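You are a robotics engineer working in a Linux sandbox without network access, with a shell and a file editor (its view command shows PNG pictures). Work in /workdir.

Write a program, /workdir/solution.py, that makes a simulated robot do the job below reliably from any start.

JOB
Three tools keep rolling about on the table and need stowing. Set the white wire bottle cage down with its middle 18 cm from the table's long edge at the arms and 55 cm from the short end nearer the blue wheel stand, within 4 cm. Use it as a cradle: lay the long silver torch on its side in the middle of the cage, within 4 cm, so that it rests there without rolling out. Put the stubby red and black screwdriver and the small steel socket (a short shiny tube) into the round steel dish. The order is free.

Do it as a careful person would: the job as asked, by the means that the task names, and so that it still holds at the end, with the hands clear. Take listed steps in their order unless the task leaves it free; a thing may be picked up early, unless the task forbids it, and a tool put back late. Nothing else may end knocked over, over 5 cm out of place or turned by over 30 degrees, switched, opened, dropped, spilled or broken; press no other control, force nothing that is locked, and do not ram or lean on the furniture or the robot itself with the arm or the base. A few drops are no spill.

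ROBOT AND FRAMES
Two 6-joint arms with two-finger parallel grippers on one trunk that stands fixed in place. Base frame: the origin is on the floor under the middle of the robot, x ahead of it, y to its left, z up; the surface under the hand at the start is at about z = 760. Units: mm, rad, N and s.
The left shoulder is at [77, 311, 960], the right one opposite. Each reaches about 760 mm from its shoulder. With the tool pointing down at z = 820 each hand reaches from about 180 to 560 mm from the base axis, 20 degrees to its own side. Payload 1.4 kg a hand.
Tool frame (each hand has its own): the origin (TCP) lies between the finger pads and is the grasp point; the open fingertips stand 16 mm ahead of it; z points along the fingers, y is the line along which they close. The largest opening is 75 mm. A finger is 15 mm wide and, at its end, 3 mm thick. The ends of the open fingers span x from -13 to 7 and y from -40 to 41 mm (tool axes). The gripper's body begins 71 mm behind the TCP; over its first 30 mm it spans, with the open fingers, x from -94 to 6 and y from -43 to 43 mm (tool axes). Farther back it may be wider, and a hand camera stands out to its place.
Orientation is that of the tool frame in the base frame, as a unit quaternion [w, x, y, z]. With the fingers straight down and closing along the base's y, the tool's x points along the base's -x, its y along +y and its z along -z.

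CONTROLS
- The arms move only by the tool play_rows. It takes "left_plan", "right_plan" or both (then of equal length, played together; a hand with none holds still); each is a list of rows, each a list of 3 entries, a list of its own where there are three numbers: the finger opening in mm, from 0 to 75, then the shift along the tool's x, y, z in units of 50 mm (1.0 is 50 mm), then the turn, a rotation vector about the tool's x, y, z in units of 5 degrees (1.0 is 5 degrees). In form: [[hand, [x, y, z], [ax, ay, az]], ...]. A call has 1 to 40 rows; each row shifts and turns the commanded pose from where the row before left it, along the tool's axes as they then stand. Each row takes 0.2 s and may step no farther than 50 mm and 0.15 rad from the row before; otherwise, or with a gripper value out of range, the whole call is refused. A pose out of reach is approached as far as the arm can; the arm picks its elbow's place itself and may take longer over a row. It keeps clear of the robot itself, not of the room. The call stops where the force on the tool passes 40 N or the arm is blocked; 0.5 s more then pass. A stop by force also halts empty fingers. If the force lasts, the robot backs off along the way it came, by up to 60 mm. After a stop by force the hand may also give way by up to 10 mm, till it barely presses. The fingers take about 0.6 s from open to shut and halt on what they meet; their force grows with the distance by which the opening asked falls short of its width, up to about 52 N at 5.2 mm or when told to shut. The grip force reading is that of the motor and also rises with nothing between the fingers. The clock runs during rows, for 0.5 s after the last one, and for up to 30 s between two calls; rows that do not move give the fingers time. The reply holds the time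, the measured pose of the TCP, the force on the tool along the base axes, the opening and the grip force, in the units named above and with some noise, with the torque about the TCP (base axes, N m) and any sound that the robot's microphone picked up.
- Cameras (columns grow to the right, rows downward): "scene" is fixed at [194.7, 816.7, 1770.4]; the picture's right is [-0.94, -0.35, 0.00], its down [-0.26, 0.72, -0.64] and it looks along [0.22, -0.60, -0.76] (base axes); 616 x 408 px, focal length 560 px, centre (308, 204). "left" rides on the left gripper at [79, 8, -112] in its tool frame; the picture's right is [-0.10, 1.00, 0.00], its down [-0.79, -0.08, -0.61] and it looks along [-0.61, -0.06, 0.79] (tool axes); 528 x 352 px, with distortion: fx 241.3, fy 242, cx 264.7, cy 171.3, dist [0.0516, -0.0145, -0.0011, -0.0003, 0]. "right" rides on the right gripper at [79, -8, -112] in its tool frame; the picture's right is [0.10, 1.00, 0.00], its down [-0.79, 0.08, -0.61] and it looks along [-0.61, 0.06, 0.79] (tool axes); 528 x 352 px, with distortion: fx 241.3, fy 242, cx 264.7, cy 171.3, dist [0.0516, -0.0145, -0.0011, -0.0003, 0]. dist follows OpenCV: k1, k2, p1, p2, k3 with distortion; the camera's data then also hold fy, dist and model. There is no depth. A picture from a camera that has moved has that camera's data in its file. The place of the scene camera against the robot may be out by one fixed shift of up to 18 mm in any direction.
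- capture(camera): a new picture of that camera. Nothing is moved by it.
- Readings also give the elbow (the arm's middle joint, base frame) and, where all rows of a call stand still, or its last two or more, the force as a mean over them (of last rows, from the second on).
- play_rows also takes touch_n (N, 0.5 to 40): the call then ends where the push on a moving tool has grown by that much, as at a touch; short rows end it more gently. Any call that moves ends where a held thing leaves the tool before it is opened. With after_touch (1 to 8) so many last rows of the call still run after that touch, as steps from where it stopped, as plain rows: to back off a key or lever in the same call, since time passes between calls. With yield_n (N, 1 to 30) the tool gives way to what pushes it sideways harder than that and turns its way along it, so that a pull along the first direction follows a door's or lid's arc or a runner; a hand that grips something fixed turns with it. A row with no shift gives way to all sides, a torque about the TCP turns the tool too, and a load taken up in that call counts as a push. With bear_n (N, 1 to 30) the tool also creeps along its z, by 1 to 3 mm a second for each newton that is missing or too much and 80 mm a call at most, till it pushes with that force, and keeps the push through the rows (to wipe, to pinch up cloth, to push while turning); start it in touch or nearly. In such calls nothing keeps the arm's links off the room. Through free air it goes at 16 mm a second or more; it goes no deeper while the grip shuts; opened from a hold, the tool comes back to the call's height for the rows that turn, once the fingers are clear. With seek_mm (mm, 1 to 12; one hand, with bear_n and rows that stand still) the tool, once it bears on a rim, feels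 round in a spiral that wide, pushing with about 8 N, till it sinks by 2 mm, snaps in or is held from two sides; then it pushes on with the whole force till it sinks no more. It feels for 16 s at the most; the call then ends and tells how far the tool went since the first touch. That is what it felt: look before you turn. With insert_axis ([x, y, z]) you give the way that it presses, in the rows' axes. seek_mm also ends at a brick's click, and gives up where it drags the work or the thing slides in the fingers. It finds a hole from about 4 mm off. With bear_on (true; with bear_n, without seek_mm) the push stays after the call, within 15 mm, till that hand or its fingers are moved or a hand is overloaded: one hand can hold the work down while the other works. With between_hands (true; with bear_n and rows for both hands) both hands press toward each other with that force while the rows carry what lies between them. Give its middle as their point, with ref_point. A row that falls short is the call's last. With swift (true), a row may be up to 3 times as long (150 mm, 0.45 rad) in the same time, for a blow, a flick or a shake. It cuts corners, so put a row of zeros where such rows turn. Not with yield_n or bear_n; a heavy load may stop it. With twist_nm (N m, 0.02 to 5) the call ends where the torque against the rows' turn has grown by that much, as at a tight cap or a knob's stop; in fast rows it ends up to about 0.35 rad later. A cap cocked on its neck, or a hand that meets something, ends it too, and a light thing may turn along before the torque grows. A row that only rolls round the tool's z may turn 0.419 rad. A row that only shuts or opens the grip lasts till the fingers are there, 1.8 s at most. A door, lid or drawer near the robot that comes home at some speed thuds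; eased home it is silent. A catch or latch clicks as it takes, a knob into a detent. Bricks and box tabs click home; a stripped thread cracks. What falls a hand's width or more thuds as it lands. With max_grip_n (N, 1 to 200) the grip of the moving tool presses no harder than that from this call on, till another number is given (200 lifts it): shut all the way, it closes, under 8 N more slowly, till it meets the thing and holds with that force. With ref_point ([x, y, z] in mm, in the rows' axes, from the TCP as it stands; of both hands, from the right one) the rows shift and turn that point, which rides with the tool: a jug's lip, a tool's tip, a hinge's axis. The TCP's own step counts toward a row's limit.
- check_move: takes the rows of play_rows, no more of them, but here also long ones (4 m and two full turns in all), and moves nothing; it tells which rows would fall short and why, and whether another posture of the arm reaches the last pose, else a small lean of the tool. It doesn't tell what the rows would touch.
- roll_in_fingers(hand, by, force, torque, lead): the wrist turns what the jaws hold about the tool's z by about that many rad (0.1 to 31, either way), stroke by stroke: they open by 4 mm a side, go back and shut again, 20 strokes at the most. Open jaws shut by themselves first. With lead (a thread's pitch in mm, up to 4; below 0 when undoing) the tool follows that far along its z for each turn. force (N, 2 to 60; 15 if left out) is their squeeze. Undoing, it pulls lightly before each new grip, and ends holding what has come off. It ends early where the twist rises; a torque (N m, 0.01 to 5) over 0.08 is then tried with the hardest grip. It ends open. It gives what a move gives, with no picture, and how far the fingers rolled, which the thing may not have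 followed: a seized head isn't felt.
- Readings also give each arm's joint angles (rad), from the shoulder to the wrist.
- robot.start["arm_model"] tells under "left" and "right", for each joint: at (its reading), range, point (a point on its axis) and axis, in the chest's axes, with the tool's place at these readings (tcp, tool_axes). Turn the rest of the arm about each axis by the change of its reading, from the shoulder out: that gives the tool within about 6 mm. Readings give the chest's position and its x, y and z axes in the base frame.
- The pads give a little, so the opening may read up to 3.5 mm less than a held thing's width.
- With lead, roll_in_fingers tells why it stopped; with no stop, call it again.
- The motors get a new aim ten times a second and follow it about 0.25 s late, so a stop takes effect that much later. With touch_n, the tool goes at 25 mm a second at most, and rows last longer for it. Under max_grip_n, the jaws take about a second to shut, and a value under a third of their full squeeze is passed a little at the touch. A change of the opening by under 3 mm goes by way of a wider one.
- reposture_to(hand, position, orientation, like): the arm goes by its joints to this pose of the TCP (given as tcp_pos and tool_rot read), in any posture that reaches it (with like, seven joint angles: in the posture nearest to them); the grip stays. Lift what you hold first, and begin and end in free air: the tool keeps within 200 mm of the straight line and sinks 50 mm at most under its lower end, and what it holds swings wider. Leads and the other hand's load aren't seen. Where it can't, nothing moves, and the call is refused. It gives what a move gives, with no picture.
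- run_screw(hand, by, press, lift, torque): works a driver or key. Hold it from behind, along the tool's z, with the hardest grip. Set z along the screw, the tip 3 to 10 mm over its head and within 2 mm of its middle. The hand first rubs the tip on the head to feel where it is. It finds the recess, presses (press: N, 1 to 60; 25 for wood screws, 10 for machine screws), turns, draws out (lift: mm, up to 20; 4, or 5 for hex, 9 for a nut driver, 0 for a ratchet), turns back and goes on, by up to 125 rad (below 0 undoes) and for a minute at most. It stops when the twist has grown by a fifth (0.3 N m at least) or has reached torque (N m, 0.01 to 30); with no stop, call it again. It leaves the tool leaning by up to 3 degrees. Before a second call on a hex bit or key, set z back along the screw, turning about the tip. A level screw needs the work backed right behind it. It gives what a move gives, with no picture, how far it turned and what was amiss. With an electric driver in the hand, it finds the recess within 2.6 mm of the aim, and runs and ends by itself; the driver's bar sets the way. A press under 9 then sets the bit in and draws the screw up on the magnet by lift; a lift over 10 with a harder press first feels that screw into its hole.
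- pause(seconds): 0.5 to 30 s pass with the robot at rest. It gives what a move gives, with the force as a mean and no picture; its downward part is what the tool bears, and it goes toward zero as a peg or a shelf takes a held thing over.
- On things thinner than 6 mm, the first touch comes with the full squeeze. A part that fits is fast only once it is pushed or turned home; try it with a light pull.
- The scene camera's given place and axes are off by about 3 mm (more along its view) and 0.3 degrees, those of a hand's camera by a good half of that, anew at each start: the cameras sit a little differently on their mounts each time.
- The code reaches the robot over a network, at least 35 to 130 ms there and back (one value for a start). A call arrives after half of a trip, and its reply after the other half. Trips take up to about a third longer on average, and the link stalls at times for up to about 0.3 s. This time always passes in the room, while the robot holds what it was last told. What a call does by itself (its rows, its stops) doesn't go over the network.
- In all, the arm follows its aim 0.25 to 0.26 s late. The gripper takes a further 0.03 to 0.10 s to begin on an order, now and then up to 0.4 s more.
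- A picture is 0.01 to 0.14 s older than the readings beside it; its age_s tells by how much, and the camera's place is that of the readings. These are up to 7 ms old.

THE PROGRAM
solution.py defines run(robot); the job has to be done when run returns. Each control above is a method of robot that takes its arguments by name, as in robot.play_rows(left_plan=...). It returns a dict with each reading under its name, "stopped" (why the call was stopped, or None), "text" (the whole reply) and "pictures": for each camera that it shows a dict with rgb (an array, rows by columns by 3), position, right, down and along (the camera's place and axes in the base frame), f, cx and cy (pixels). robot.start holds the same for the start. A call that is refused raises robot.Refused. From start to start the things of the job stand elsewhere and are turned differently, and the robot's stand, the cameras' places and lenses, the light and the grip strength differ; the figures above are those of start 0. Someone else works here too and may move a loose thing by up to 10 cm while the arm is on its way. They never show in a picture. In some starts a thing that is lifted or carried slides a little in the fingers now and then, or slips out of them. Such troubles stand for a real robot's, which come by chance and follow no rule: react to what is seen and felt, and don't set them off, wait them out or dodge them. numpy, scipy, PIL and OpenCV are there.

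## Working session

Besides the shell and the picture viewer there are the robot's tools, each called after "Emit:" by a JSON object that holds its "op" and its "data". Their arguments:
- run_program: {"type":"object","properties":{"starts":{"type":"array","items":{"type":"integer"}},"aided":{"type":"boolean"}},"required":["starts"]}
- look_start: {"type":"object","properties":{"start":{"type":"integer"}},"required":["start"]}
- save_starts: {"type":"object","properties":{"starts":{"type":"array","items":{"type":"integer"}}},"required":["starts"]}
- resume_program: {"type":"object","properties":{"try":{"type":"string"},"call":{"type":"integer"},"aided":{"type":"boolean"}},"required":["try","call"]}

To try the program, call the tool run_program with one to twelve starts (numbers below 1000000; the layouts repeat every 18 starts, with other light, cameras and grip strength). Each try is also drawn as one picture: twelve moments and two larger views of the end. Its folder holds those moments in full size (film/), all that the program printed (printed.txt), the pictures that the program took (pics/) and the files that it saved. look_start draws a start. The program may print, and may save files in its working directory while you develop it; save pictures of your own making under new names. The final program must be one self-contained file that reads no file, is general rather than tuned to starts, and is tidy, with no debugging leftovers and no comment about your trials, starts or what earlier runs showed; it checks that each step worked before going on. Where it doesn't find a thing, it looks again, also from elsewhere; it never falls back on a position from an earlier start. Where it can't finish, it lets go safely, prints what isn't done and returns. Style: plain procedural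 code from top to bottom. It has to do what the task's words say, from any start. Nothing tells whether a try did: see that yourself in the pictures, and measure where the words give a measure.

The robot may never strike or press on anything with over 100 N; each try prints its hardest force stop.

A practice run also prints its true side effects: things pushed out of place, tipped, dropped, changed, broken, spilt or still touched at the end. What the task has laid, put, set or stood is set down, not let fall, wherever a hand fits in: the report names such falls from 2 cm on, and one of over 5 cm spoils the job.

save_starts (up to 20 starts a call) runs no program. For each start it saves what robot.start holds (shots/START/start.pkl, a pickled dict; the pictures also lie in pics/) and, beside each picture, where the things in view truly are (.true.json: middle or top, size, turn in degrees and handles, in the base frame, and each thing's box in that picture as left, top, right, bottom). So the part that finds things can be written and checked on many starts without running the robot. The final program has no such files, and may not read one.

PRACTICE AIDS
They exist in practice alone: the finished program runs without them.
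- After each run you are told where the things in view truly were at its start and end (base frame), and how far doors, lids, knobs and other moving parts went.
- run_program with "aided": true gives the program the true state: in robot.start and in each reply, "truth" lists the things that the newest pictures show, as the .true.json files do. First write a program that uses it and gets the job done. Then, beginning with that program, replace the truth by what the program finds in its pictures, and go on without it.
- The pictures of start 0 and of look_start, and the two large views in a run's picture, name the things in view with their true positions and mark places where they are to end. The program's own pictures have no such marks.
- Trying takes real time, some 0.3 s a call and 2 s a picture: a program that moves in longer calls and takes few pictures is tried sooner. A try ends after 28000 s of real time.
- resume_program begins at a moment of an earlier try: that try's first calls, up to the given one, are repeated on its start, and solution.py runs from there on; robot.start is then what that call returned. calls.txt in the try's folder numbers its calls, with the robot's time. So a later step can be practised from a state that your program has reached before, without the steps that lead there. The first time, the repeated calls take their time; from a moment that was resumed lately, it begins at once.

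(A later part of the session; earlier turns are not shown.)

```bash
cd /workdir && cat src/h_move.py src/i_see.py
```

```text
# ---------------------------------------------------------------- moving

FRICTION = np.array([0.004, 0.008, 0.006, 0.006, 0.003, 0.005])


class Mishap(Exception):
    """A step has not gone as planned."""


def pose_gap(a, b):
    return np.linalg.norm(a[0] - b[0]), np.linalg.norm(rotvec(a[1].T @ b[1]))


def between(a, b, share):
    return a[0] + share * (b[0] - a[0]), a[1] @ turn(rotvec(a[1].T @ b[1]), share)


def capped(vector, length):
    return vector * min(1, length / (np.linalg.norm(vector) + 1e-9))


def within_range(hand, pose, q):
    """A pose to aim at, or the nearest that the joints allow; q is a posture close to it."""
    exact = solve_joints(hand, pose, READ_ROOT[hand])
    return forward(hand, np.clip(q if exact is None else exact, JOINT_LOW + 0.015, JOINT_HIGH - 0.015), READ_ROOT[hand])


def send(hand, path, lead=1.0):
    """Play rows through joint angles as the arm reads them; tells why the arm stopped, if it did.
    The soft arm trails its aim, so the aim keeps its present lead, within bounds, and a joint that
    turns back is driven through its friction."""
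    start, slack, aims = read_joints(hand), STATE["slack"][hand], [STATE["aim"][hand]]
    now = forward(hand, start, READ_ROOT[hand])
    most = lead * max(16.0, 0.035 * np.linalg.norm(now[0] - READ_ROOT[hand][0]))
    ahead = capped(aims[0][0] - now[0], most), turn(capped(rotvec(aims[0][1] @ now[1].T), 0.06 * lead), 1.0)
    taken = np.zeros(6)
    for before, q in zip([start] + list(path), path):
        taken = np.where(np.abs(q - before) > 0.002, np.sign(q - before) * FRICTION - slack, taken)
        pose = forward(hand, q + taken, READ_ROOT[hand])
        last, aim = aims[-1], within_range(hand, (pose[0] + ahead[0], ahead[1] @ pose[1]), q)
        count = int(np.max(np.divide(pose_gap(last, aim), [48, 0.145]))) + 1
        aims += [between(last, aim, k / count) for k in range(1, count + 1)]
    steps = [compose(inverse(a), b) for a, b in zip(aims, aims[1:])]
    rows = [[float(STATE["opening"][hand]), (shift / 50).tolist(), (np.degrees(rotvec(rot)) / 5).tolist()]
            for shift, rot in steps]
    for first in range(0, len(rows), 40):
        try:
            STATE["reading"] = STATE["robot"].play_rows(**{hand + "_plan": rows[first:first + 40]})
        except STATE["robot"].Refused as refusal:
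            raise Mishap(f"a move was refused: {refusal}")
        if STATE["reading"]["stopped"] or "out of reach" in STATE["reading"]["text"]:
            STATE["aim"][hand], STATE["slack"][hand] = read_pose(hand), np.zeros(6)
            return STATE["reading"]["stopped"] or "out of reach"
        STATE["aim"][hand] = aims[min(first + 40, len(rows))]
    STATE["slack"][hand] = np.clip(slack + taken + path[-1] - read_joints(hand), -FRICTION, FRICTION)
    return None


def glide(hand, tool, step=20.0):
    """Move the tool in a straight line."""
    start = tool_pose(hand)
    shift, angle = pose_gap(start, tool)
    count = int(max(shift / step, angle / 0.08)) + 1
    path = [solve_joints(hand, between(start, tool, k / count)) for k in range(1, count + 1)]
    if any(q is None for q in path):
        raise Mishap("a pose is out of reach")
    return send(hand, [as_read(hand, q) for q in path])


def reach(hand, tool, step=20.0):
    """Move straight to a pose and take up what friction leaves of the way; tells how far off the tool stays."""
    for _ in range(4):
        stop = glide(hand, tool, step)
        shift, angle = pose_gap(tool_pose(hand), tool)
        if stop or (shift < 1.6 and angle < 0.016):
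            break
    return shift


def set_fingers(hand, opening):
    if opening != STATE["opening"][hand]:
        STATE["opening"][hand] = opening
        send(hand, [read_joints(hand)] * 2)


def joint_path(hand, start, end, bow, step):
    """Joint angles from start to end, bowed out in the middle and eased at both ends."""
    count = 2
    while True:
        time = np.arange(count + 1) / count
        share = time - 0.5 * np.sin(2 * np.pi * time) / (2 * np.pi)
        path = start + np.outer(share, end - start) + np.outer(np.sin(np.pi * time), bow)
        poses = [forward(hand, q) for q in path]
        shift, angle = np.max([pose_gap(a, b) for a, b in zip(poses, poses[1:])], axis=0)
        excess = max(shift / step, angle / (step * 0.0033))
        if excess <= 1:
            return path
        count = int(count * excess) + 1


def route(hand, end, load):
    """A path to the joint angles that keeps clear of everything, or that comes no nearer than its ends."""
    start, rival = true_joints(hand), arm_tree(other(hand), true_joints(other(hand)))
    points = scenery(known_things(load and load["name"]))
    tree, opening = cKDTree(points), max(finger_gap(hand), STATE["opening"][hand])

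    def room(q):
        found = np.r_[gaps(hand, q, opening, points, rival), 100 * joint_room(hand, q)]
        return np.r_[found, load_gaps(load["name"], compose(forward(hand, q), load["grip"]), tree)] if load else found

    wanted = [20, 14, 15, 20, 3, 22, 14, 12] if load else [80, 25, 20, 30, 3]
    needed = np.minimum(wanted, np.minimum(room(start), room(end)) - 2)
    chance = np.random.default_rng(0)
    lifts = [np.array([0, -a, b * a, (1 - b) * a, 0, 0]) for a in (0, 0.05, 0.1, 0.16, 0.24, 0.35) for b in (0, 0.6, -0.6)]
    bows = lifts[2:] + [lifts[k % len(lifts)] + chance.normal(0, 0.05 + k / 400, 6) for k in range(200)]
    for bow in bows:
        path = joint_path(hand, start, end, bow, 26.0 if load else 36.0)
        if all((room(q) >= needed).all() for q in path[1:-1]):
            return path[1:]
    raise Mishap("no clear way")


def travel(hand, end, load=None):
    """Go through free air to the given joint angles."""
    if end is None:
        raise Mishap("a pose is out of reach")
    if not load:
        STATE["opening"][hand] = 75.0
    stop = send(hand, [as_read(hand, q) for q in route(hand, end, load)])
    if stop:
        raise Mishap(f"stopped on the way: {stop}")


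def park(hand):
    if np.abs(true_joints(hand) - PARKED).max() > 0.2:
        travel(hand, PARKED)


def vantage(points, near=None, shun=(), distances=(220.0, 280.0, 360.0)):
    """The hand and the joint angles for a good look at some points, from another side than the shunned
    places. With near, a hand and its joint angles, that hand looks from a like posture."""
    load, middle, options = STATE["load"], points.mean(0), []
    for hand in [near[0]] if near else SIDE:
        mount, like = STATE["mount"][hand], near[1] if near else true_joints(hand)
        eye = {**STATE["lens"][hand], "pose": mount}
        free = masked(eye, own_solids(finger_gap(hand) if load else 75.0) + load_solids((np.zeros(3), np.eye(3))))
        radial = heading(middle - READ_ROOT[hand][0])
        turns = [turn(Z, radial + swing) @ turn(Y, lean) @ DOWN
                 for swing in np.radians(np.arange(-100, 101, 20)) for lean in np.radians(np.arange(-40, 31, 10))]
        for rot in turns + [forward(hand, like)[1]]:
            for sight in ([0, -0.35, 1], [0, -0.15, 1], [-0.55, -0.35, 1], [0.55, -0.35, 1]):
                way = rot @ mount[1] @ unit(np.array(sight))
                for distance in distances:
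                    tool = middle - distance * way - rot @ mount[0], rot
                    q = solve_joints(hand, tool)
                    if joint_room(hand, q) > 0.12:
                        seen = sample(free, project(eye, carry(inverse(tool), points))[None]).mean()
                        alike = sum(max(way @ unit(middle - place) - 0.8, 0) for place in shun)
                        options.append((6 * (1 - seen) + 3 * (np.arccos(-way[2]) - 0.35) ** 2 + distance / 150
                                        + 0.4 * abs(sight[0]) + (0.7 if near else 0.2) * np.abs(q - like).max()
                                        + 15 * alike, hand, q))
    cloud = scenery(STATE["things"])
    for _, hand, q in sorted(options, key=lambda option: option[0]):
        if (gaps(hand, q, 75.0, cloud, PARKED_ARM[other(hand)]) > [60, 25, 20, 30]).all():
            if not load or (load_gaps(load["name"], compose(forward(hand, q), load["grip"]), cKDTree(cloud)) > 20).all():
                return hand, q
    raise Mishap("no place to look from")


# ---------------------------------------------------------------- what a picture shows

def local_mean(image, weight, sigma):
    """Weighted mean round each pixel; where the weight is wanting it tends to the mean of the whole."""
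    def spread(layer):
        small = blur(cv2.resize(layer, None, fx=0.25, fy=0.25, interpolation=cv2.INTER_AREA), sigma / 4)
        return cv2.resize(small + 0.05 * small.mean(), layer.shape[::-1])
    return spread(image * weight) / (spread(weight) + 1e-9)


def mean_by_level(image, weight, level):
    """Weighted mean over the pixels of like brightness, since overexposed wood loses its colour."""
    sums, counts = [blur(np.bincount(level.ravel(), w.ravel(), 256), 2).ravel() for w in (image * weight, weight)]
    return ((sums + 3 * sums.sum() / counts.sum()) / (counts + 3))[level].astype(np.float32)


def add_cues(view):
    """How grey, red and black each pixel is against the wood round it, and the direction of edges."""
    smooth = blur(view["rgb"].astype(np.float32), 0.7)
    colour, level = np.log(smooth + 15), smooth.mean(2).astype(int)
    light, warm, red = colour.mean(2), colour[..., 0] - colour[..., 2], colour[..., 0] - colour[..., 1]
    rows, columns = view["shape"]
    spots = on_table(view["pose"], rays(view, np.mgrid[0:columns:4, 0:rows:4].T))
    table = (inside_table(spots) > 3) & (np.linalg.norm(spots - view["pose"][0][:2], axis=1) < 1500)
    table = view["free"] * cv2.resize(table.reshape(-1, (columns + 3) // 4).astype(np.float32), (columns, rows)) + 1e-6
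    wood = table * (light > np.percentile(light[table > table.max() / 2], 80) - 0.7)
    cool = np.median(warm[wood > wood.max() / 2]) - warm
    wood *= np.exp(-(cool / 0.05) ** 2 * (smooth[..., 0] < 252))
    for _ in range(2):
        cool = mean_by_level(warm, wood, level) - warm
        cool -= local_mean(cool, wood, 40)
        dark = local_mean(light, wood, 30) - light
        wood = table * np.exp(-(cool / 0.04) ** 2 - (dark / 0.35) ** 2)
    grey = np.maximum(cool / 0.12, (-dark - 0.06) / 0.1 * (smooth.min(2) > 240))
    black = (dark - 0.4) / 0.6
    red = (red - local_mean(red, wood, 60) - 0.15) / 0.3 * (colour[..., 1] - colour[..., 2] < 0.35)
    both = np.dstack([light, 2.5 * warm])
    gx, gy = cv2.Scharr(both, -1, 1, 0) / 32, cv2.Scharr(both, -1, 0, 1) / 32
    xx, xy, yy = [blur(layer.sum(2), 0.6) for layer in (gx * gx, gx * gy, gy * gy)]
    strength = xx + yy + 6 * local_mean(np.minimum(xx + yy, 0.03 ** 2), wood, 30) + 0.01 ** 2
    view["edge"] = np.dstack([xx - yy, 2 * xy]) / strength[..., None]
    view["paint"] = np.dstack([grey, black, red, blur((xx + yy) / strength, 1.0)]).clip(0, 1).astype(np.float32)


# ---------------------------------------------------------------- how the things look
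#
# A look is a table of probes. Each has a point, a direction, an offset across that direction as the
# camera sees it, two normals of which one must face the camera, and weights for an edge running in
# that direction and for grey, black, red and edges of any kind.

EDGE, GREY, BLACK, RED, BUSY = np.eye(5)


def probes(points, directions, weights, offset=0.0, normals=(0 * Z, 0 * Z)):
    count = len(points)
    columns = [points, directions, np.reshape(offset, (-1, 1)), *normals, np.array(weights) / count]
    return np.hstack([np.broadcast_to(column, (count, np.shape(column)[-1])) for column in columns])


def band(name, start, end, weights, across, beyond=0.0):
    """Probes on both sides of a stretch of a round thing, at a share of its radius."""
    along = np.linspace(start, end, int((end - start) / 7) + 2)
    radius = np.interp(along, *PROFILE[name].T) * across + beyond
    return probes(np.outer(np.tile(along, 2), X), X, weights, np.r_[radius, -radius])


def coat(name, start, end, weights):
    """Probes on the side of a stretch of a round thing that faces the camera."""
    along, out = np.linspace(start, end, int((end - start) / 8) + 2), np.roll(circle(1.0, 8), 1, axis=1)
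    points = np.vstack([x * X + 0.8 * np.interp(x, *PROFILE[name].T) * out for x in along])
    return probes(points, X, 2 * weights, 0.0, (np.tile(out, (len(along), 1)),) * 2)


def ring(along, radius, weights, slope=0.0, count=16):
    """Probes round a round thing; slope tells how far the surface beside them faces an end, from -1 to 1."""
    out = np.roll(circle(1.0, count), 1, axis=1)
    return probes(along * X + radius * out, np.cross(X, out), weights, 0.0, (out, slope * X + (1 - abs(slope)) * out))


def cage_look():
    points, directions = cage_wires(7.0)
    high = np.interp(points[:, 2], [6, 20], [0.4, 1.2])[:, None]
    return [probes(points, directions, high * weights, offset) for weights, offset in (
        (GREY - 0.5 * BLACK, 0.0), (0.6 * EDGE, WIRE), (0.6 * EDGE, -WIRE),
        (-0.3 * (GREY + EDGE + BLACK), 7.5), (-0.3 * (GREY + EDGE + BLACK), -7.5))]


def dish_look():
    out = circle(1.0, 48)
    inner_wall = (DISH_RIM_RADIUS - DISH_FLOOR_RADIUS) * Z - (DISH_RIM - DISH_FLOOR) * out
    return [probes(DISH_RIM_RADIUS * out + DISH_RIM * Z, np.cross(Z, out), EDGE),
            probes(DISH_FLOOR_RADIUS * out + DISH_FLOOR * Z, np.cross(Z, out), EDGE, 0.0, (inner_wall,) * 2)]


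def torch_look():
    switch = np.array([[x, y, 15.0] for x in (4, 7.5, 11) for y in (3, 6)])
    switch_ends = np.array([[x, y, 15.0] for x in (-1, 17) for y in (2, 4.5, 7)])
    return [band("torch", -78, 22, 0.65 * EDGE, 1.0), band("torch", 28, 79, 0.35 * EDGE, 1.0),
            ring(-81, 14.0, 0.3 * EDGE, -1), ring(81.5, 21.5, 0.5 * EDGE, 1), probes(switch, X, 0.2 * BLACK),
            probes(switch_ends, Y, 0.1 * EDGE), *[ring(x, 22.0, 0.12 * EDGE) for x in (53, 59, 65.5)],
            band("torch", 30, 76, 0.45 * (GREY - BLACK), 0.3), band("torch", 42, 76, 0.2 * GREY, 0.8),
            band("torch", -74, -10, 0.15 * GREY - 0.3 * BLACK, 0.3), band("torch", -74, 78, -0.9 * GREY, 1.0, 4.0)]


def screwdriver_look():
    return [band("screwdriver", -36, 4, 0.5 * EDGE, 1.0), band("screwdriver", 12, 44, 0.5 * EDGE, 1.0),
            ring(-37, 17.0, EDGE), ring(-5, 12.5, 0.6 * EDGE), ring(6.5, 12.0, 0.3 * EDGE, 1),
            coat("screwdriver", -43, -39, 0.4 * RED), coat("screwdriver", -2, 4, 0.3 * RED),
            coat("screwdriver", -31, -12, 0.15 * BLACK - 0.4 * RED), band("screwdriver", 14, 30, 0.2 * GREY, 0.0)]


def lying_socket_look():
    return [band("socket", -11, 11, 0.6 * EDGE, 1.0), ring(14, 9.0, 0.3 * EDGE, 1), ring(-14, 9.0, 0.3 * EDGE, -1),
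            band("socket", -10, 10, 0.3 * (GREY + BUSY) - 0.3 * BLACK, 0.3),
            band("socket", -12, 12, -0.4 * (BUSY + GREY), 1.0, 7.0),
            probes(np.array([[x, y, 0] for x in (-24, 24) for y in (-8, 0, 8)]), Y, -0.4 * (BUSY + GREY))]


def socket_look():
    out = np.roll(circle(1.0, 16), 1, axis=1)
    return [ring(14, 9.0, 0.5 * EDGE, 1, 20), ring(14, 6.8, 0.4 * EDGE, 1, 20), ring(-14, 9.0, 0.8 * EDGE, -1),
            band("socket", -11, 11, 0.35 * EDGE, 1.0), band("socket", 13, 14, 0.1 * GREY + 0.15 * BLACK, 0.5),
            band("socket", -10, -3, -0.3 * BLACK, 0.4), probes(17 * out + 10 * X, np.cross(X, out), -0.3 * (BUSY + GREY))]


LOOKS = {name: np.vstack(parts).astype(np.float32) for name, parts in (
    ("dish", dish_look()), ("screwdriver", screwdriver_look()), ("torch", torch_look()),
    ("cage", cage_look()), ("socket", socket_look()), ("lying socket", lying_socket_look()))}


def kind_of(name, pose):
    return "lying socket" if name == "socket" and not stands_upright(pose) else name


def read_probes(view, look, places, turns):
    """For many poses, each probe's value, how fully it faces the camera and how much of that is unhidden."""
    eye = np.einsum("nj,njk->nk", view["pose"][0] - places, turns).astype(np.float32)
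    to_camera = (turns.transpose(0, 2, 1) @ view["pose"][1]).astype(np.float32)
    sight = look[:, 0:3] - eye[:, None]
    across = np.cross(look[:, 3:6], sight)
    length, distance = [np.sqrt(np.einsum("nmk,nmk->nm", v, v)) + 1e-6 for v in (across, sight)]
    across /= length[..., None]
    pixels = pixels_of(view, (sight + look[:, 6:7] * across) @ to_camera)
    nx, ny = np.moveaxis(across @ to_camera[..., :2], -1, 0)
    cosine, sine = np.moveaxis(sample(view["edge"], pixels), -1, 0)
    edge = (cosine * (nx * nx - ny * ny) + 2 * sine * nx * ny) / (nx * nx + ny * ny + 1e-6)
    value = edge * look[:, 13] + np.einsum("nmk,mk->nm", sample(view["paint"], pixels), look[:, 14:])
    facing = np.minimum(*[np.einsum("nmk,mk->nm", sight, look[:, k:k + 3]) for k in (7, 10)]) <= 0
    facing = facing * np.clip(2.5 * length / distance - 0.6, 0.02, 1)
    return value, facing, facing * sample(view["free"], pixels)


def fit(view, look, places, turns):
    """For many poses, how well a look fits the picture (about 1 at best), and what share of it is in view."""
    value, facing, seen = read_probes(view, look, places, turns)
    weight = look[:, 13:].clip(0).sum(1)
    share = seen @ weight / (facing @ weight)
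    return (value * seen).sum(1) / (facing @ weight) / (0.75 * share + 0.25), share


def moved(pose, moves, pivot):
    """Poses shifted, and turned about a pivot, by rows of six numbers."""
    turns = Rotation.from_rotvec(moves[:, 3:]).as_matrix()
    return pivot + moves[:, :3] + turns @ (pose[0] - pivot), turns @ pose[1]


def joint_fit(views, name, places, turns):
    """The fit over several views, each counted by how much it shows, and the largest share in view."""
    look = LOOKS[kind_of(name, (places[0], turns[0]))]
    fits, shares = np.array([fit(view, look, places, turns) for view in views]).transpose(1, 0, 2)
    weights = shares.mean(1) + 1e-6
    return weights @ fits / weights.sum(), shares.max(0)


def refine(views, name, pose, freedom, pivot, stiffness=0.0):
    """The best fitting pose nearby, as (fit, share in view, pose). The rows of freedom are the usual
    sizes of the ways in which the pose may differ; stiffness is the price of using them."""
    chance, size = np.random.default_rng(0), len(freedom)
    middle, spread = np.zeros(size), np.eye(size)
    for _ in range(3 + 2 * size):
        tried = middle + np.vstack([np.zeros(size), chance.normal(size=(20 * size, size))]) @ spread
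        fits, shares = joint_fit(views, name, *moved(pose, tried @ freedom, pivot))
        best = np.argsort(stiffness * (tried ** 2).sum(1) - fits)[:4 * size]
        middle = tried[best[0]]
        spread = np.linalg.cholesky(0.7 * np.cov(tried[best].T) + 0.12 * spread.T @ spread).T
    places, turns = moved(pose, middle[None] @ freedom, pivot)
    return fits[best[0]], shares[best[0]], (places[0], turns[0])


def softened(view, sigma):
    return {**view, **{key: blur(view[key], sigma / 2 if view["camera"] == "scene" else sigma) for key in ("edge", "paint")}}


def is_round(name, pose):
    return name == "dish" or name == "socket" and stands_upright(pose)


def sliding(name, pose, size):
    """The freedom of a thing that lies on something level."""
    return np.diag([size, size, 0, 0, 0, size / 50])[[0, 1] if is_round(name, pose) else [0, 1, 5]]


def search(view, name, spots, rest):
    """The best few fits of a thing at rest near any of these spots, as from refine."""
    rough, home = softened(view, 2.3), resting(name, 0, 0, 0, rest)
    places = np.c_[spots, home[0][2] + floor_at(name, spots)]
    if len(places):
        sight = view["pose"][0] - places
        places = places[(sample(cv2.dilate(view["free"], disc(10)), project(view, places)[None])[0] > 0.5)
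                        & (sight[:, 2] > 0.4 * np.linalg.norm(sight, axis=1))]
    if len(places) == 0:
        return []
    look = LOOKS[kind_of(name, home)]
    look = look[::len(look) // 90 * 2 + 1]
    turns = [turn(Z, yaw) @ home[1] for yaw in np.radians([0] if is_round(name, home) else np.arange(0, 360, 12))]
    batches = np.array_split(places, len(places) // 1000 + 1)
    fits = np.array([np.concatenate([fit(rough, look, batch, np.broadcast_to(rot, (len(batch), 3, 3)))[0]
                                     for batch in batches]) for rot in turns])
    found = []
    for _ in range(3 if rest else 5):
        k, at = np.unravel_index(fits.argmax(), fits.shape)
        found.append(refine([view], name, (places[at], turns[k]), sliding(name, home, 3.0), places[at]))
        alike = np.array([pose_gap((0, rot), (0, turns[k]))[1] < 0.5 for rot in turns])
        fits[np.ix_(alike, np.linalg.norm(places - places[at], axis=1) < 14)] = -1
    return found
```

```bash
cd /workdir && cat src/j_track.py src/k_jobs.py
```

```text
# ---------------------------------------------------------------- keeping track of the things

NEW_FIT = {"dish": 0.5, "screwdriver": 0.5, "torch": 0.44, "cage": 0.25, "socket": 0.44}
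KNOWN_FIT = {"dish": 0.42, "screwdriver": 0.45, "torch": 0.33, "cage": 0.16, "socket": 0.3}
SEARCH_STEP = {"dish": 5.0, "screwdriver": 7.0, "torch": 8.0, "cage": 7.0, "socket": 3.5}
WORK_ZONE = np.array([[100.0, 0.0], [1200.0, 340.0]])
NEARBY = 135.0
LOOKOUT = np.array([0.0, -0.15, 1.45, 0.9, np.pi / 2, 0.0])


def share_in_view(view, name, pose):
    return joint_fit([view], name, pose[0][None], pose[1][None])[1][0]


def sightings(view, name, middle, radius):
    """Fits of a thing within a radius, in each way that it may rest."""
    step = SEARCH_STEP[name]
    grid = np.stack(np.meshgrid(*[np.arange(low, high, step) for low, high in WORK_ZONE.T]), -1).reshape(-1, 2)
    spots = table_point(grid[:, :1], grid[:, 1:])
    spots = spots[np.linalg.norm(spots - middle[:2], axis=1) < radius]
    return [(score - 0.03 * (rest > 0), share, pose) for rest in range(len(RESTS[name]))
            for score, share, pose in search(view, name, spots, rest)]


def track(view, name, everywhere):
    """Look for a thing in a view, where it was and round about; tells whether it is seen.
    A thing is trusted as far as it has fitted so far, and only a better fit elsewhere overrules that."""
    known, trust = STATE["things"].get(name), STATE["trust"].get(name, 0.0)
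    expected, bar, seen = share_in_view(view, name, known) if known else 0.0, NEW_FIT[name], False
    if expected > 0.33:
        score, share, pose = refine([view], name, known, sliding(name, known, 3.0 if trust else 5.0), known[0], 0.006)
        if score > KNOWN_FIT[name] * (0.8 if floor_at(name, known[0]) else 1.0):
            detail = view["matrix"][0, 0] / np.linalg.norm(known[0] - view["pose"][0])
            STATE["things"][name] = between(known, pose, min(0.8 * share * detail ** 2, 1.0) if trust else 1.0)
            STATE["trust"][name] = ((trust or score) + score) / 2
            bar, seen = max(bar, score + 0.08), True
    if expected < 0.5:
        bar = max(bar, trust + 0.05)
    if everywhere or expected > 0.5 or not (trust or seen):
        radius = np.inf if everywhere or not (trust or seen) else NEARBY
        for score, share, pose in sightings(view, name, known[0] if known else Z, radius):
            if score > bar and share > 0.85 - 0.25 * (score > bar + 0.1 and view["camera"] != "scene"):
                STATE["things"][name], STATE["trust"][name], bar, seen = pose, score, score, True
    return seen


def renew_grip(views):
    """Measure how the held thing sits, since it may have turned or slid in the fingers."""
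    load = STATE["load"]
    name, tool = load["name"], tool_pose(load["hand"])
    pose, axes = compose(tool, load["grip"]), tool[1].T
    play = np.array({"cage": [0.06, 0.06, 0.06], "socket": [0.012, 0.012, 0.012]}.get(name, [0.012, 0.06, 0.012]))
    views = [{**view, "free": view["clear"]} for view in views]
    freedom = np.block([[axes * [[2.0], [1.0], [2.0]], np.zeros((3, 3))], [np.zeros((3, 3)), axes * play[:, None]]])
    moves = np.random.default_rng(0).normal(size=(900, 6)) * [2.5, 1, 2.5, 3.5, 5, 3.5] @ freedom
    places, turns = moved(pose, moves, tool[0])
    best = joint_fit([softened(view, 4.0) for view in views], name, places, turns)[0].argsort()[-4:]
    fits = [refine(views, name, start, freedom, tool[0], 0.004) for start in [pose, *zip(places[best], turns[best])]]
    score, share, pose = max(fits, key=lambda found: found[0] - 0.12 * pose_gap(found[2], pose)[1] - 0.02 * (found is not fits[0]))
    if score > KNOWN_FIT[name] and share > 0.25:
        load["grip"] = compose(inverse(tool), pose)
    return score, share


def observe(*cameras, everywhere=False):
    """Take pictures and renew what is known of the things; tells which of them were seen."""
    views, load, seen = [look(camera) for camera in cameras], STATE["load"], []
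    for view in views:
        add_cues(view)
    if load and len(views) > 1:
        renew_grip(views)
    for view in views:
        view["free"] = view["clear"] * masked(view, load_solids())
        for name in THINGS:
            if not (load and load["name"] == name) and track(view, name, everywhere):
                seen.append(name)
                if name in PROFILE:
                    view["free"] = view["free"] * masked(view, slices(name, STATE["things"][name]))
    return seen


def inspect(points, everywhere=False, **wishes):
    """Look at some points with a hand camera; tells which things were seen."""
    hand, q = vantage(points, **wishes)
    park(other(hand))
    travel(hand, q, STATE["load"])
    return observe(hand, everywhere=everywhere)


def patch_of_table(place, radius):
    return np.r_[place[:2], TABLE_Z + 15] + np.vstack([circle(radius, 12), circle(radius / 2, 6)])


def work_patches():
    return [patch_of_table(table_point(from_end, 130), 130) for from_end in (340, 560, 780, 980)]


def look_across(hand, swing):
    """Look far over the table with a raised hand."""
    park(other(hand))
    travel(hand, LOOKOUT - SIDE[hand] * (heading(STATE["table"][2]) / 2 + swing) * np.eye(6)[0])
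    return look(hand)


def find_table():
    """Settle on the table's corner at the short end nearer the blue wheel stand. An end is surely
    that one if the table is seen to run on for more than twice its distance from the stand."""
    corners, stand = find_corners(STATE["views"][0]), None
    for hand, swing in (("left", 0.0), ("right", 0.0), ("left", 0.9), ("right", -0.9)):
        view = look_across(hand, swing)
        corners += find_corners(look("scene")) + find_corners(view)
        stand = find_stand(view) if stand is None else stand
        for corner, length in corners:
            if stand is not None and (stand - corner[0]) @ corner[1] < length / 2:
                return corner
    if not corners:
        raise Mishap("no end of the table is in view")
    return max(corners, key=lambda found: found[1])[0]


def find(name):
    """Look for a thing till it is seen: round its last place, then all over, each time from a new side."""
    last, shun = STATE["things"].get(name), []
    patches = [patch_of_table(last[0], radius) for radius in (70, 130)] if last else []
    for patch in patches + 2 * work_patches():
        if name in inspect(patch, shun=shun, distances=(260.0, 320.0, 400.0)) or name in observe("scene"):
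            return
        shun.append(STATE["views"][-1]["pose"][0])
    raise Mishap(f"the {name} is nowhere to be seen")


# ---------------------------------------------------------------- the steps of the job

MOST_TRIES = 5
LAST_LOOK = {"cage": 60.0, "torch": 50.0, "screwdriver": 42.0, "socket": 42.0}


def choose_pick(name, aside):
    """The best way to grasp a thing for its goal or, failing that or if asked to, for a spare place."""
    pose, picks, others = STATE["things"][name], pick_options(name), scenery(known_things(name))
    for spare in [True] if aside else [False, True]:
        goals = spare_goals(name, pose) if spare else goals_of(name, pose)
        move = best_move(picks, goals, others)
        if move:
            return {**move[1], "goals": goals, "spare": spare}
    raise Mishap(f"no way to move the {name}")


def confirm_pick(pick):
    """Look once more and fit the grasp to what is seen; tells whether it still holds good."""
    name, hand = pick["name"], pick["hand"]
    before = STATE["things"][name]
    if name not in observe(hand):
        STATE["trust"][name] = 0.0
        return False
    pose = STATE["things"][name]
    tool = compose(pose, compose(inverse(before), pick["tool"]))
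    if is_round(name, pose):
        tool = shifted(pick["tool"], pose[0] - before[0])
    shift, angle = pose_gap(tool, pick["tool"])
    if shift > 15 or angle > 0.2 or posture_cost(hand, tool, HOVER[name] / 2) == np.inf:
        return False
    pick["tool"] = tool
    crowding, pick["opening"] = best_opening(pick, tool, pose, scenery(known_things(name)))
    return crowding < np.inf


def find_with_holder(name):
    for thing in (HOLDER.get(name, name), name):
        if not STATE["trust"].get(thing):
            find(thing)


def line_up(name, aside):
    """Bring a hand close before a thing, looking and planning anew till the plan fits what is seen."""
    for _ in range(4):
        find_with_holder(name)
        pick = choose_pick(name, aside)
        hand = pick["hand"]
        STATE["tried"].append({"hand": hand, "tool": pick["tool"]})
        park(other(hand))
        travel(hand, solve_joints(hand, backed_off(pick["tool"], STAND_OFF)))
        if confirm_pick(pick):
            STATE["opening"][hand] = pick["opening"]
            reach(hand, backed_off(pick["tool"], LAST_LOOK[name]))
            if confirm_pick(pick):
                return pick
            withdraw(hand)
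    raise Mishap(f"could not line up with the {name}")


def holding(hand):
    return STATE["opening"][hand] == 0 and finger_gap(hand) > 1.2


def check_hold(pick):
    if not holding(pick["hand"]):
        raise Mishap(f"the {pick['name']} slipped out")


def close_in(hand, tool):
    """Go slowly to a pose where something may be in the way; tells how far the tool stays short of it."""
    if glide(hand, tool, 7.0):
        return np.inf
    short = pose_gap(tool_pose(hand), tool)[0]
    return short if short > 14 else reach(hand, tool)


def take(pick):
    name, hand, tool = pick["name"], pick["hand"], pick["tool"]
    STATE["opening"][hand] = pick["opening"]
    reach(hand, backed_off(tool, LAST_LOOK[name] - 10))
    if close_in(hand, tool) > 4.5:
        raise Mishap(f"a finger met something on the way to the {name}")
    set_fingers(hand, pick["width"] + 5)
    set_fingers(hand, 0.0)
    if not holding(hand) or abs(finger_gap(hand) - pick["width"]) > 6:
        raise Mishap(f"the fingers did not close on the {name}")
    STATE["load"] = pick
    STATE["tried"].pop()
    del STATE["things"][name]
    others = cKDTree(scenery(STATE["things"]))
    for rise in HOVER[name] * np.array([0.5, 0.8, 1.1]):
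        if load_gaps(name, compose(shifted(tool, rise * Z), pick["grip"]), others)[1] > 16:
            break
    glide(hand, shifted(tool, rise * Z), 10.0)
    check_hold(pick)
    observe(hand, "scene")


def way_in(pick, tool, height):
    """The pose from which a thing is lowered; the torch's tail has to pass the cage's toe hook."""
    if pick["name"] == "torch" and not pick["spare"]:
        tool = shifted(tool, np.interp(height, [12, 26], [0, 12]) * STATE["things"]["cage"][1][:, 0])
    return shifted(tool, height * Z)


def choose_place(pick):
    """Where and how to set the held thing down: at its goal or, failing that, at a spare place."""
    pick["tool"] = tool_pose(pick["hand"])
    name, pose, others = pick["name"], compose(pick["tool"], pick["grip"]), scenery(STATE["things"])
    if pick["spare"] or name == "cage":
        tree = cKDTree(others)
        goals = [(cost, goal) for cost, goal in pick["goals"] if load_gaps(name, goal, tree)[1] > 5]
    else:
        goals = goals_of(name, pose)
    place = best_place(pick, goals, others)
    if not place:
        pick.update(spare=True, goals=spare_goals(name, pose))
        place = best_place(pick, pick["goals"], others)
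    if not place:
        raise Mishap(f"no way to set the {name} down")
    return place[1:]


def see_holder(pick):
    """Make sure that the cage or the dish is seen where the held thing is to go."""
    hand, holder = pick["hand"], HOLDER.get(pick["name"])
    if holder in observe(hand, "scene") or not holder or pick["spare"]:
        return
    shun = []
    for radius in (80, 130, 130):
        if holder in inspect(patch_of_table(STATE["things"][holder][0], radius), near=(hand, true_joints(hand)), shun=shun):
            return
        shun.append(STATE["views"][-1]["pose"][0])
    raise Mishap(f"the {holder} is not where it was")


def bring(pick):
    """Carry the held thing over its goal, looking there at the goal and at how the thing is held."""
    hand, seen_for = pick["hand"], None
    for _ in range(5):
        tool, opening = choose_place(pick)
        hover = way_in(pick, tool, HOVER[pick["name"]])
        if pose_gap(hover, tool_pose(hand))[0] > 25 or pose_gap(hover, tool_pose(hand))[1] > 0.3:
            travel(hand, solve_joints(hand, hover), pick)
        check_hold(pick)
        if seen_for and pose_gap(tool, seen_for)[0] < 25 and pose_gap(tool, seen_for)[1] < 0.3:
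            return tool, opening
        see_holder(pick)
        seen_for = tool
    raise Mishap(f"could not line up with the goal of the {pick['name']}")


def set_down(pick, tool, opening):
    hand = pick["hand"]
    for height in (HOVER[pick["name"]], 26.0, 12.0) if pick["name"] == "torch" else (HOVER[pick["name"]], 18.0):
        reach(hand, way_in(pick, tool, height), 12.0)
        check_hold(pick)
    if close_in(hand, shifted(tool, -1.5 * Z)) > 11:
        reach(hand, way_in(pick, tool, HOVER[pick["name"]]), 12.0)
        raise Mishap(f"the {pick['name']} met something on its way down")
    check_hold(pick)
    let_go(hand, opening)


def let_go(hand, opening):
    """Stop pressing, open the fingers and draw them back."""
    load = STATE["load"]
    send(hand, [read_joints(hand)], lead=0.3)
    if load:
        name, STATE["load"] = load["name"], None
        STATE["things"][name] = settled(name, compose(tool_pose(hand), load["grip"]))
        STATE["trust"].update({name: 0.0, HOLDER.get(name, name): 0.0})
    set_fingers(hand, opening)
    withdraw(hand)
    observe(hand)


def withdraw(hand):
    """Back the open fingers away from whatever is between them."""
    tool = tool_pose(hand)
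    for distance, step in ((45.0, 10.0), (STAND_OFF, 20.0)):
        if joint_room(hand, solve_joints(hand, backed_off(tool, distance))) > 0:
            glide(hand, backed_off(tool, distance), step)
    set_fingers(hand, 75.0)


def stow(name, aside=False):
    pick = line_up(name, aside)
    take(pick)
    set_down(pick, *bring(pick))
    find_with_holder(name)


def put_aside(load):
    """Set what is held down at a spare place or, failing that, lower it where it is."""
    hand = load["hand"]
    for _ in range(2):
        load.update(spare=True, goals=spare_goals(load["name"], compose(tool_pose(hand), load["grip"])))
        if not holding(hand) or attempt(lambda: set_down(load, *bring(load))):
            return
    if holding(hand):
        height = carry(compose(tool_pose(hand), load["grip"]), SKIN[load["name"]])[:, 2].min() - TABLE_Z
        attempt(lambda: glide(hand, shifted(tool_pose(hand), -height * Z), 7.0))


def recover():
    """After a mishap, set down what is still held and get the hands clear."""
    if STATE["load"]:
        put_aside(STATE["load"])
    for hand in SIDE:
        if STATE["opening"][hand] < 75 or tool_pose(hand)[0][2] < TABLE_Z + 70:
            attempt(lambda: let_go(hand, min(max(STATE["opening"][hand], finger_gap(hand) + 18), 75.0)))


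def attempt(step):
    """Do a step and tell whether it went as planned."""
    try:
        step()
    except Mishap as mishap:
        print(f"Trouble: {mishap}.")
        return False
    return True


def cage_miss():
    return np.linalg.norm(STATE["things"]["cage"][0][:2] - cage_goal())


def torch_in_cage():
    if "torch" not in STATE["things"] or "cage" not in STATE["things"]:
        return False
    place, rot = compose(inverse(STATE["things"]["cage"]), STATE["things"]["torch"])
    return np.linalg.norm(place[:2]) < 37 and abs(place[1]) < 18 and abs(rot[0, 0]) > 0.92


def is_done(name):
    if not STATE["trust"].get(name):
        return False
    if name == "cage":
        return STATE["things"]["cage"][1][2, 2] > 0.97 and cage_miss() < (36 if torch_in_cage() else 27)
    if name == "torch":
        return is_done("cage") and torch_in_cage()
    return in_dish(STATE["things"][name][0])


def cage_suits_torch():
    """Whether laying the torch in now is no worse than turning the cage first."""
    move = torch_move(STATE["things"]["cage"], pick_options("torch"))
    cost = move[0] if move else 20.0
    return cost < SECOND_MOVE or cost < SECOND_MOVE + min([cost for cost, _ in cage_goals()] + [np.inf])


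def advance(name, tries):
    """Take one step toward having a thing in its place."""
    find_with_holder(name)
    if is_done(name):
        return
    if name == "cage" and torch_in_cage():
        stow("torch", aside=True)
    elif name == "torch" and tries <= 3 and not cage_suits_torch():
        stow("cage")
    else:
        stow(name)


def begin(robot):
    STATE.update(robot=robot, reading=robot.start, views=[], links=[], mount={}, lens={}, things={}, trust={}, tried=[], load=None,
                 errors={hand: ARM_USUAL for hand in SIDE}, offset={hand: np.zeros(6) for hand in SIDE},
                 opening={hand: 75.0 for hand in SIDE}, slack={hand: np.zeros(6) for hand in SIDE})
    TRUE_ROOT.update(READ_ROOT)
    STATE["aim"] = {hand: read_pose(hand) for hand in SIDE}
    scene = make_view("scene", robot.start["pictures"]["scene"])
    STATE["table"] = np.array([[BEAM[0, 0], 3000.0], [0.0, -1.0], [1.0, 0.0]])
    for corner, _ in find_corners(scene)[:1]:
        STATE["table"] = corner
    lay_grain(scene)
    STATE["views"].append(scene)
    adjust()
    for hand in SIDE:
        calibrate_with(make_view(hand, robot.start["pictures"][hand]))


def find_all():
    for name in THINGS:
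        if not STATE["trust"].get(name):
            attempt(lambda: find(name))


def survey():
    STATE["table"] = find_table()
    for hand in SIDE:
        park(hand)
    observe("scene", everywhere=True)
    for patch in work_patches():
        attempt(lambda: inspect(patch, True, distances=(320.0, 400.0)))
    for corner, _ in find_corners(look("scene")) + find_corners(STATE["views"][0]):
        if np.linalg.norm(corner[0] - STATE["table"][0]) < 60:
            STATE["table"] = corner
    find_all()


def look_over():
    """Take nothing for granted, and look at the dish and the cage with what is in them."""
    STATE["trust"].clear()
    for holder in ("dish", "cage"):
        if holder in STATE["things"]:
            inspect(patch_of_table(STATE["things"][holder][0], 85))


def pending(tries):
    return [name for name in tries
            if not is_done(name) and tries[name] < MOST_TRIES and (name != "torch" or is_done("cage"))]


def run(robot):
    begin(robot)
    attempt(survey)
    tries = {"screwdriver": 0, "socket": 0, "cage": 0, "torch": 0}
    while pending(tries):
        while pending(tries):
            name = min(pending(tries), key=tries.get)
            tries[name] += 1
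            if not attempt(lambda: advance(name, tries[name])):
                recover()
        attempt(look_over)
        find_all()
        for hand in SIDE:
            attempt(lambda: park(hand))
        observe("scene")
    for name in tries:
        if not is_done(name):
            print(f"Not done: the {name} is not seen in its place.")
```

```bash
cd /workdir && cat t_feat.py t_det.py dev.py mkdata.py devsrc/log.py build.sh notes.sh
```

```text
"""t_feat.py out data...: true and false candidates of each kind; t_tune.py weighs the feature groups on them"""
from t_det import *
def ends(x,ys,w): return probes(np.array([[s*x,y,0.] for s in (-1,1) for y in ys]),Y,w)
def around(z,r,w,n=16):
    o=np.roll(circle(1.0,n),1,axis=1); return probes(z*X+r*o,np.cross(X,o),w)
cp,cd=cage_wires(7.0); hi=cp[:,2]>12
def cg(m,w,o): return np.vstack([probes(cp[m],cd[m],w,s) for s in {o,-o}])
out=circle(1.0,48)
def cands(w,name,rest,T):
    st=SEARCH_STEP[name]; g=np.mgrid[100:1200:st,0:340:st].reshape(2,-1).T; C=search(w,name,table_point(g[:,:1],g[:,1:]),rest)
    if name in T and rest==int(name=='socket' and not stands_upright(T[name])):
        C+=search(w,name,T[name][0][:2]+np.mgrid[-9:10:3,-9:10:3].reshape(2,-1).T,rest)[:2]
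    return C
def all_views(names):
    for n in names:
        k=0
        for w in views([n]):
            k+=w['camera']=='scene'
            if w['camera']=='scene' and k%4!=1 or '_' not in n and w['camera']!='scene' and int(n)%3 or n=='014_start7' and int(w['id'].split(':')[1])>40: continue
            yield w
if __name__=='__main__':
    R=[]; kinds=sys.argv[2].split(',')
    for w in all_views(sys.argv[3:]):
        T=true_things(w['truth']); free=w['free'].astype(np.float32); STATE['things']={k:T[k] for k in ('dish','cage') if k in T}
        if w['load']: T.pop(w['load']['name'],None); STATE['things'].pop(w['load']['name'],None)
        for name,rest in [(n,0) for n in THINGS]+[('socket',1)]:
            w['free']=free; kind='lying socket' if rest else name
            if not(w['load'] and w['load']['name']==name):
                C=cands(w,name,rest,T) if kind in kinds or kinds==['all'] else []
                for f,sh,pose in C:
                    err=np.r_[(pose[0]-T[name][0])[:2],0 if name in('dish','socket') else np.degrees(rotvec(pose[1]@T[name][1].T)[2])] if name in T else np.full(3,999.)
                    R.append(dict(id=w['id'],cam=w['camera'],name=name,kind=kind,f=f,sh=sh,err=err,pose=pose,known=name in T,right=name in T and kind_of(name,T[name])==kind,held=float(floor_at(name,pose[0]))>0,tilt=w['truth'].get(NAMES[name],{}).get('tilt',0)))
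                if name in T and name in('screwdriver','torch'): free=free*masked(w,slices(name,T[name]))
    pickle.dump(R,open(sys.argv[1],'wb'))
"""t_det.py names data...: global search on every view vs truth"""
from dev import *
STEP={'cage':7,'torch':8,'screwdriver':7,'dish':5,'socket':3.5}
def draw(w,name,pose,im,col,k=1):
    L=LOOKS[kind_of(name,pose)]; L=L[L[:,13]>0]; P=carry(pose,L[:,:3]); T=L[:,3:6]@pose[1].T; s=P-w['pose'][0]; a=np.cross(T,s); a/=np.linalg.norm(a,axis=1)[:,None]
    f=np.minimum((s*(L[:,7:10]@pose[1].T)).sum(1),(s*(L[:,10:13]@pose[1].T)).sum(1))<=0
    for p in (project(w,P+L[:,6:7]*a)[f]+0.5)*k-0.5: cv2.circle(im,(int(p[0]*16),int(p[1]*16)),12,col,-1,cv2.LINE_AA,4)
def crop(w,name,pose,text,size=200):
    k=3; im=cv2.resize(w['rgb'][:,:,::-1],None,fx=k,fy=k,interpolation=cv2.INTER_CUBIC); draw(w,name,pose,im,(255,0,255),k)
    c=pose[0]+(25*Z if name in('cage','dish') else 0); p=project(w,c)*k; r={'socket':30,'screwdriver':70}.get(name,110)*k*w['matrix'][0,0]/((c-w['pose'][0])@w['pose'][1][:,2])
    r=min(abs(r),900); im=cv2.resize(cv2.getRectSubPix(im,(int(2*r),int(2*r)),tuple(p)),(size,size),interpolation=cv2.INTER_AREA); cv2.putText(im,text,(2,12),0,0.42,(0,0,255),1); return im
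def views(names):
    for n in names:
        for i,w in enumerate(pickle.load(open(f'data/{n}.pkl','rb'))):
            STATE['table']=w['table']; w['free']=w['free']*masked(w,[box_corners(BEAM*[1,0.1,1])+y*Y for y in np.arange(-387,388,86)]); w['clear']=w['clear'].astype(np.float32); add_cues(w); w['id']=f'{n}:{i}'; yield w
if __name__=='__main__':
    R=[]
    for w in views(sys.argv[3:]):
        T=true_things(w['truth'])
        for name in sys.argv[1].split(','):
            if w['load'] and w['load']['name']==name: continue
            st=STEP[name]; g=np.mgrid[150:1150:st,0:330:st].reshape(2,-1).T; spots=table_point(g[:,:1],g[:,1:]); t=time.time()
            f,sh,pose=search(w,name,spots); t=time.time()-t
            err=np.full(3,999.); tf=(0,0)
            if name in T:
                err=np.r_[(pose[0]-T[name][0])[:2],0 if is_round(name,pose) else np.degrees(rotvec(pose[1]@T[name][1].T)[2])]
                tf=search(w,name,T[name][0][:2]+np.mgrid[-21:22:3,-21:22:3].reshape(2,-1).T)[:2]
            R.append(dict(id=w['id'],cam=w['camera'],name=name,f=f,sh=sh,err=err,t=t,tf=tf,im=crop(w,name,pose,'%s %.2f %.2f'%(w['id'][-9:],f,sh))))
    pickle.dump(R,open(sys.argv[2],'wb'))
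import glob,pickle,time,sys,json
for f in sorted(glob.glob('/workdir/src/*.py')): exec(compile(open(f).read(),f,'exec'))
from montage import montage
from truth import load
np.set_printoptions(precision=2,suppress=True,linewidth=170)
NAMES={'cage':'bottle cage','torch':'torch','screwdriver':'stubby screwdriver','socket':'13 mm socket','dish':'steel parts dish'}
def true_table(t):
    a=np.radians(t['yaw']); u=np.array([np.cos(a),np.sin(a)]); n=np.array([-u[1],u[0]]); return np.array(t['top'][:2])-560*u-125*n,u,n
def true_things(T):
    out={}
    for k,n in NAMES.items():
        if n in T:
            t=T[n]; out[k]=resting(k,*t['centre'][:2],np.radians(t['yaw']),int(k=='socket' and t.get('tilt',0)>45),max(0,t['foot_top_z'][0]-760) if k in PROFILE else 0)
    return out
class Replay:
    Refused=Exception
    def __init__(s,start): s.start=start
KEEP=('rgb','pose','matrix','dist','shape','free','clear','grey','camera')
def replay(run,each=None):
    """views of a logged run as calibrated at the time, with truth and load"""
    L=pickle.load(open(f'/workdir/runs/{run}/log.pkl','rb')); begin(Replay(L[0][1])); out=[]
    for i,e in enumerate(L):
        if e[0]!='capture': continue
        STATE['reading']=e[3]; STATE['load']=e[4]; v=make_view(e[1],e[2]['pictures'][e[1]])
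        if e[1] in SIDE: calibrate_with(v)
        w={k:v[k] for k in KEEP}; w.update(truth={t['name']:t for t in e[2].get('truth') or []},load=e[4],things=e[5],tag=f'{run}:{i}',table=STATE['table'],live=v,tool=tool_pose(e[1]) if e[1] in SIDE else None)
        out.append(w)
        if each: each(w,v)
    for w in out:
        v=w.pop('live'); w['final']=v['pose'] if w['camera'] in SIDE else STATE['views'][0]['pose']
    return out
def start_views(s):
    d,T=load(s); begin(Replay(d)); out=[]
    for v in STATE['views']:
        w={k:v[k] for k in KEEP}; w.update(truth=T,load=None,things={},tag=f's{s}:{v["camera"]}',table=STATE['table'],final=v['pose'],tool=None); out.append(w)
    return out
from dev import *
import os
os.makedirs('data',exist_ok=True)
for run in sys.argv[1:]:
    V=replay(run) if '_' in run else start_views(int(run))
    for w in V:
        w['free']=w['free'].astype(np.uint8); w['clear']=w['clear'].astype(np.uint8); del w['grey']
    pickle.dump(V,open(f'data/{run}.pkl','wb'))
    T={}
    for w in V: T={**w['truth'],**T}
    tt=true_table(T['table front strip']); STATE['table']=find_corners(STATE['views'][0])[0][0]
    print(run,len(V),'links',len(STATE['links']),'goal err',cage_goal()-(tt[0]+550*tt[1]+180*tt[2]),'scene',STATE['views'][0]['error']*[1,1,1,1000,1000,1000],*[(STATE['errors'][h]*np.r_[[1000]*6,[1]*6,1000,1000]).round().astype(int) for h in SIDE])


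import pickle, time, traceback, copy
LOG, NOTES = [], []
_run, _observe, _renew, _choose_pick, _choose_place, _close_in = run, observe, renew_grip, choose_pick, choose_place, close_in
_NAMES = {'cage': 'bottle cage', 'torch': 'torch', 'screwdriver': 'stubby screwdriver', 'socket': '13 mm socket', 'dish': 'steel parts dish'}
def note(*a):
    LOG.append(("note", " ".join(str(x) for x in a)))
    open("notes.txt", "a").write("%d t=%.0f " % (len(LOG) - 1, STATE["reading"]["t"]) + LOG[-1][1] + "\n")
def _err(name, pose):
    t = {t["name"]: t for t in STATE.get("truth") or []}.get(_NAMES[name])
    if not t: return ""
    c = carry(pose, {"cage": 34 * Z, "dish": 21 * Z}.get(name, 0 * Z)); up = pose[1][2, 0 if name == "socket" else 2]
    tilt = np.degrees(np.arcsin(abs(pose[1][2, 0])) if name in ("torch", "screwdriver") else np.arccos(min(abs(up), 1)))
    return " e%s y%.0f tilt %.0f/%.0f" % ((c - t["centre"]).round().astype(int), 0 if is_round(name, pose) else (np.degrees(heading(pose[1][:, 0])) - t["yaw"] + 180) % 360 - 180, tilt, t["tilt"])
def observe(*cameras, everywhere=False):
    t0 = time.process_time(); before = dict(STATE["things"]); seen = _observe(*cameras, everywhere=everywhere)
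    note("see", "+".join(cameras), "%.0fs" % (time.process_time() - t0), *["| %s %.2f%s%s" % (n[:4], STATE["trust"][n], _err(n, STATE["things"][n]), " MOVED %.0f %s" % (pose_gap(before[n], STATE["things"][n])[0], STATE["things"][n][0].round()) if n in before and pose_gap(before[n], STATE["things"][n])[0] > 10 else "") for n in THINGS if n in seen],
         "| lost", [n for n in THINGS if not STATE["trust"].get(n)])
    return seen
def renew_grip(view):
    load = STATE["load"]; old = load["grip"]; r = _renew(view); tool = tool_pose(load["hand"])
    note("  grip", load["name"], np.round(r, 2), "tcp moved", (inverse(load["grip"])[0] - inverse(old)[0]).round(), "rot", np.degrees(rotvec(load["grip"][1] @ old[1].T)).round(), _err(load["name"], compose(tool, load["grip"])), "gap", finger_gap(load["hand"]))
    return r
def _lean(t): return round(np.degrees(np.arccos(-t[1][2, 2]))), round(np.degrees(np.arcsin(t[1][2, 1])))
def choose_pick(name, aside):
    p = _choose_pick(name, aside); note("PICK", name, p["hand"], "at", inverse(p["grip"])[0].round(), "lean", _lean(p["tool"]), "cost %.1f" % p["cost"], "open", p["opening"], "SPARE" * p["spare"]); return p
def choose_place(pick):
    t, o = _choose_place(pick); note("PLACE", t[0].round(), "lean", _lean(t), "open", o, "SPARE" * pick["spare"]); return t, o
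def close_in(hand, tool):
    r = _close_in(hand, tool); note("close_in short %.1f" % r, (tool_pose(hand)[0] - tool[0]).round(1), "F", STATE["reading"][hand + "_contact_force"]); return r
class Mishap(Exception):
    def __init__(self, text):
        super().__init__(text); note("MISHAP", text)
class _Spy:
    def __init__(self, robot):
        self.robot, self.start, self.Refused = robot, robot.start, robot.Refused
    def capture(self, **kw):
        r = self.robot.capture(**kw)
        STATE["truth"] = (STATE.get("truth") or []) * (LOG[-1][0] == "capture") + (r.get("truth") or [])
        LOG.append(("capture", kw["camera"], dict(r), {k: v for k, v in STATE["reading"].items() if k not in ("pictures", "truth")},
                    STATE["load"] and {k: v for k, v in STATE["load"].items() if k != "goals"}, dict(STATE["things"]), dict(STATE["trust"])))
        return r
    def __getattr__(self, name):
        def call(**kw):
            r = getattr(self.robot, name)(**kw)
            LOG.append((name, kw, {k: v for k, v in r.items() if k != "pictures"}))
            if r.get("stopped"): note("STOP", r["stopped"])
            return r
        return call
def run(robot):
    np.set_printoptions(precision=1, suppress=True, linewidth=170)
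    LOG.append(("start", dict(robot.start)))
    try:
        _run(_Spy(robot))
    except Exception:
        print(traceback.format_exc()[-330:])
    finally:
        pickle.dump(LOG, open("log.pkl", "wb"))
#!/bin/bash
# build.sh [extra dev files...]
cd /workdir; cat src/*.py "$@" > solution.py; python -c "import ast;ast.parse(open('solution.py').read())"; wc -l solution.py
#!/bin/bash
# notes.sh RUN [grep pattern]
cut -c1-250 runs/$1/notes.txt | sed 's/| lost \[\]//; s/ tilt 0\/0//g; s/ y-\?0 / /g; s/\. / /g; s/  */ /g; s/\[ /[/g' | grep -E "${2:-.}"
```

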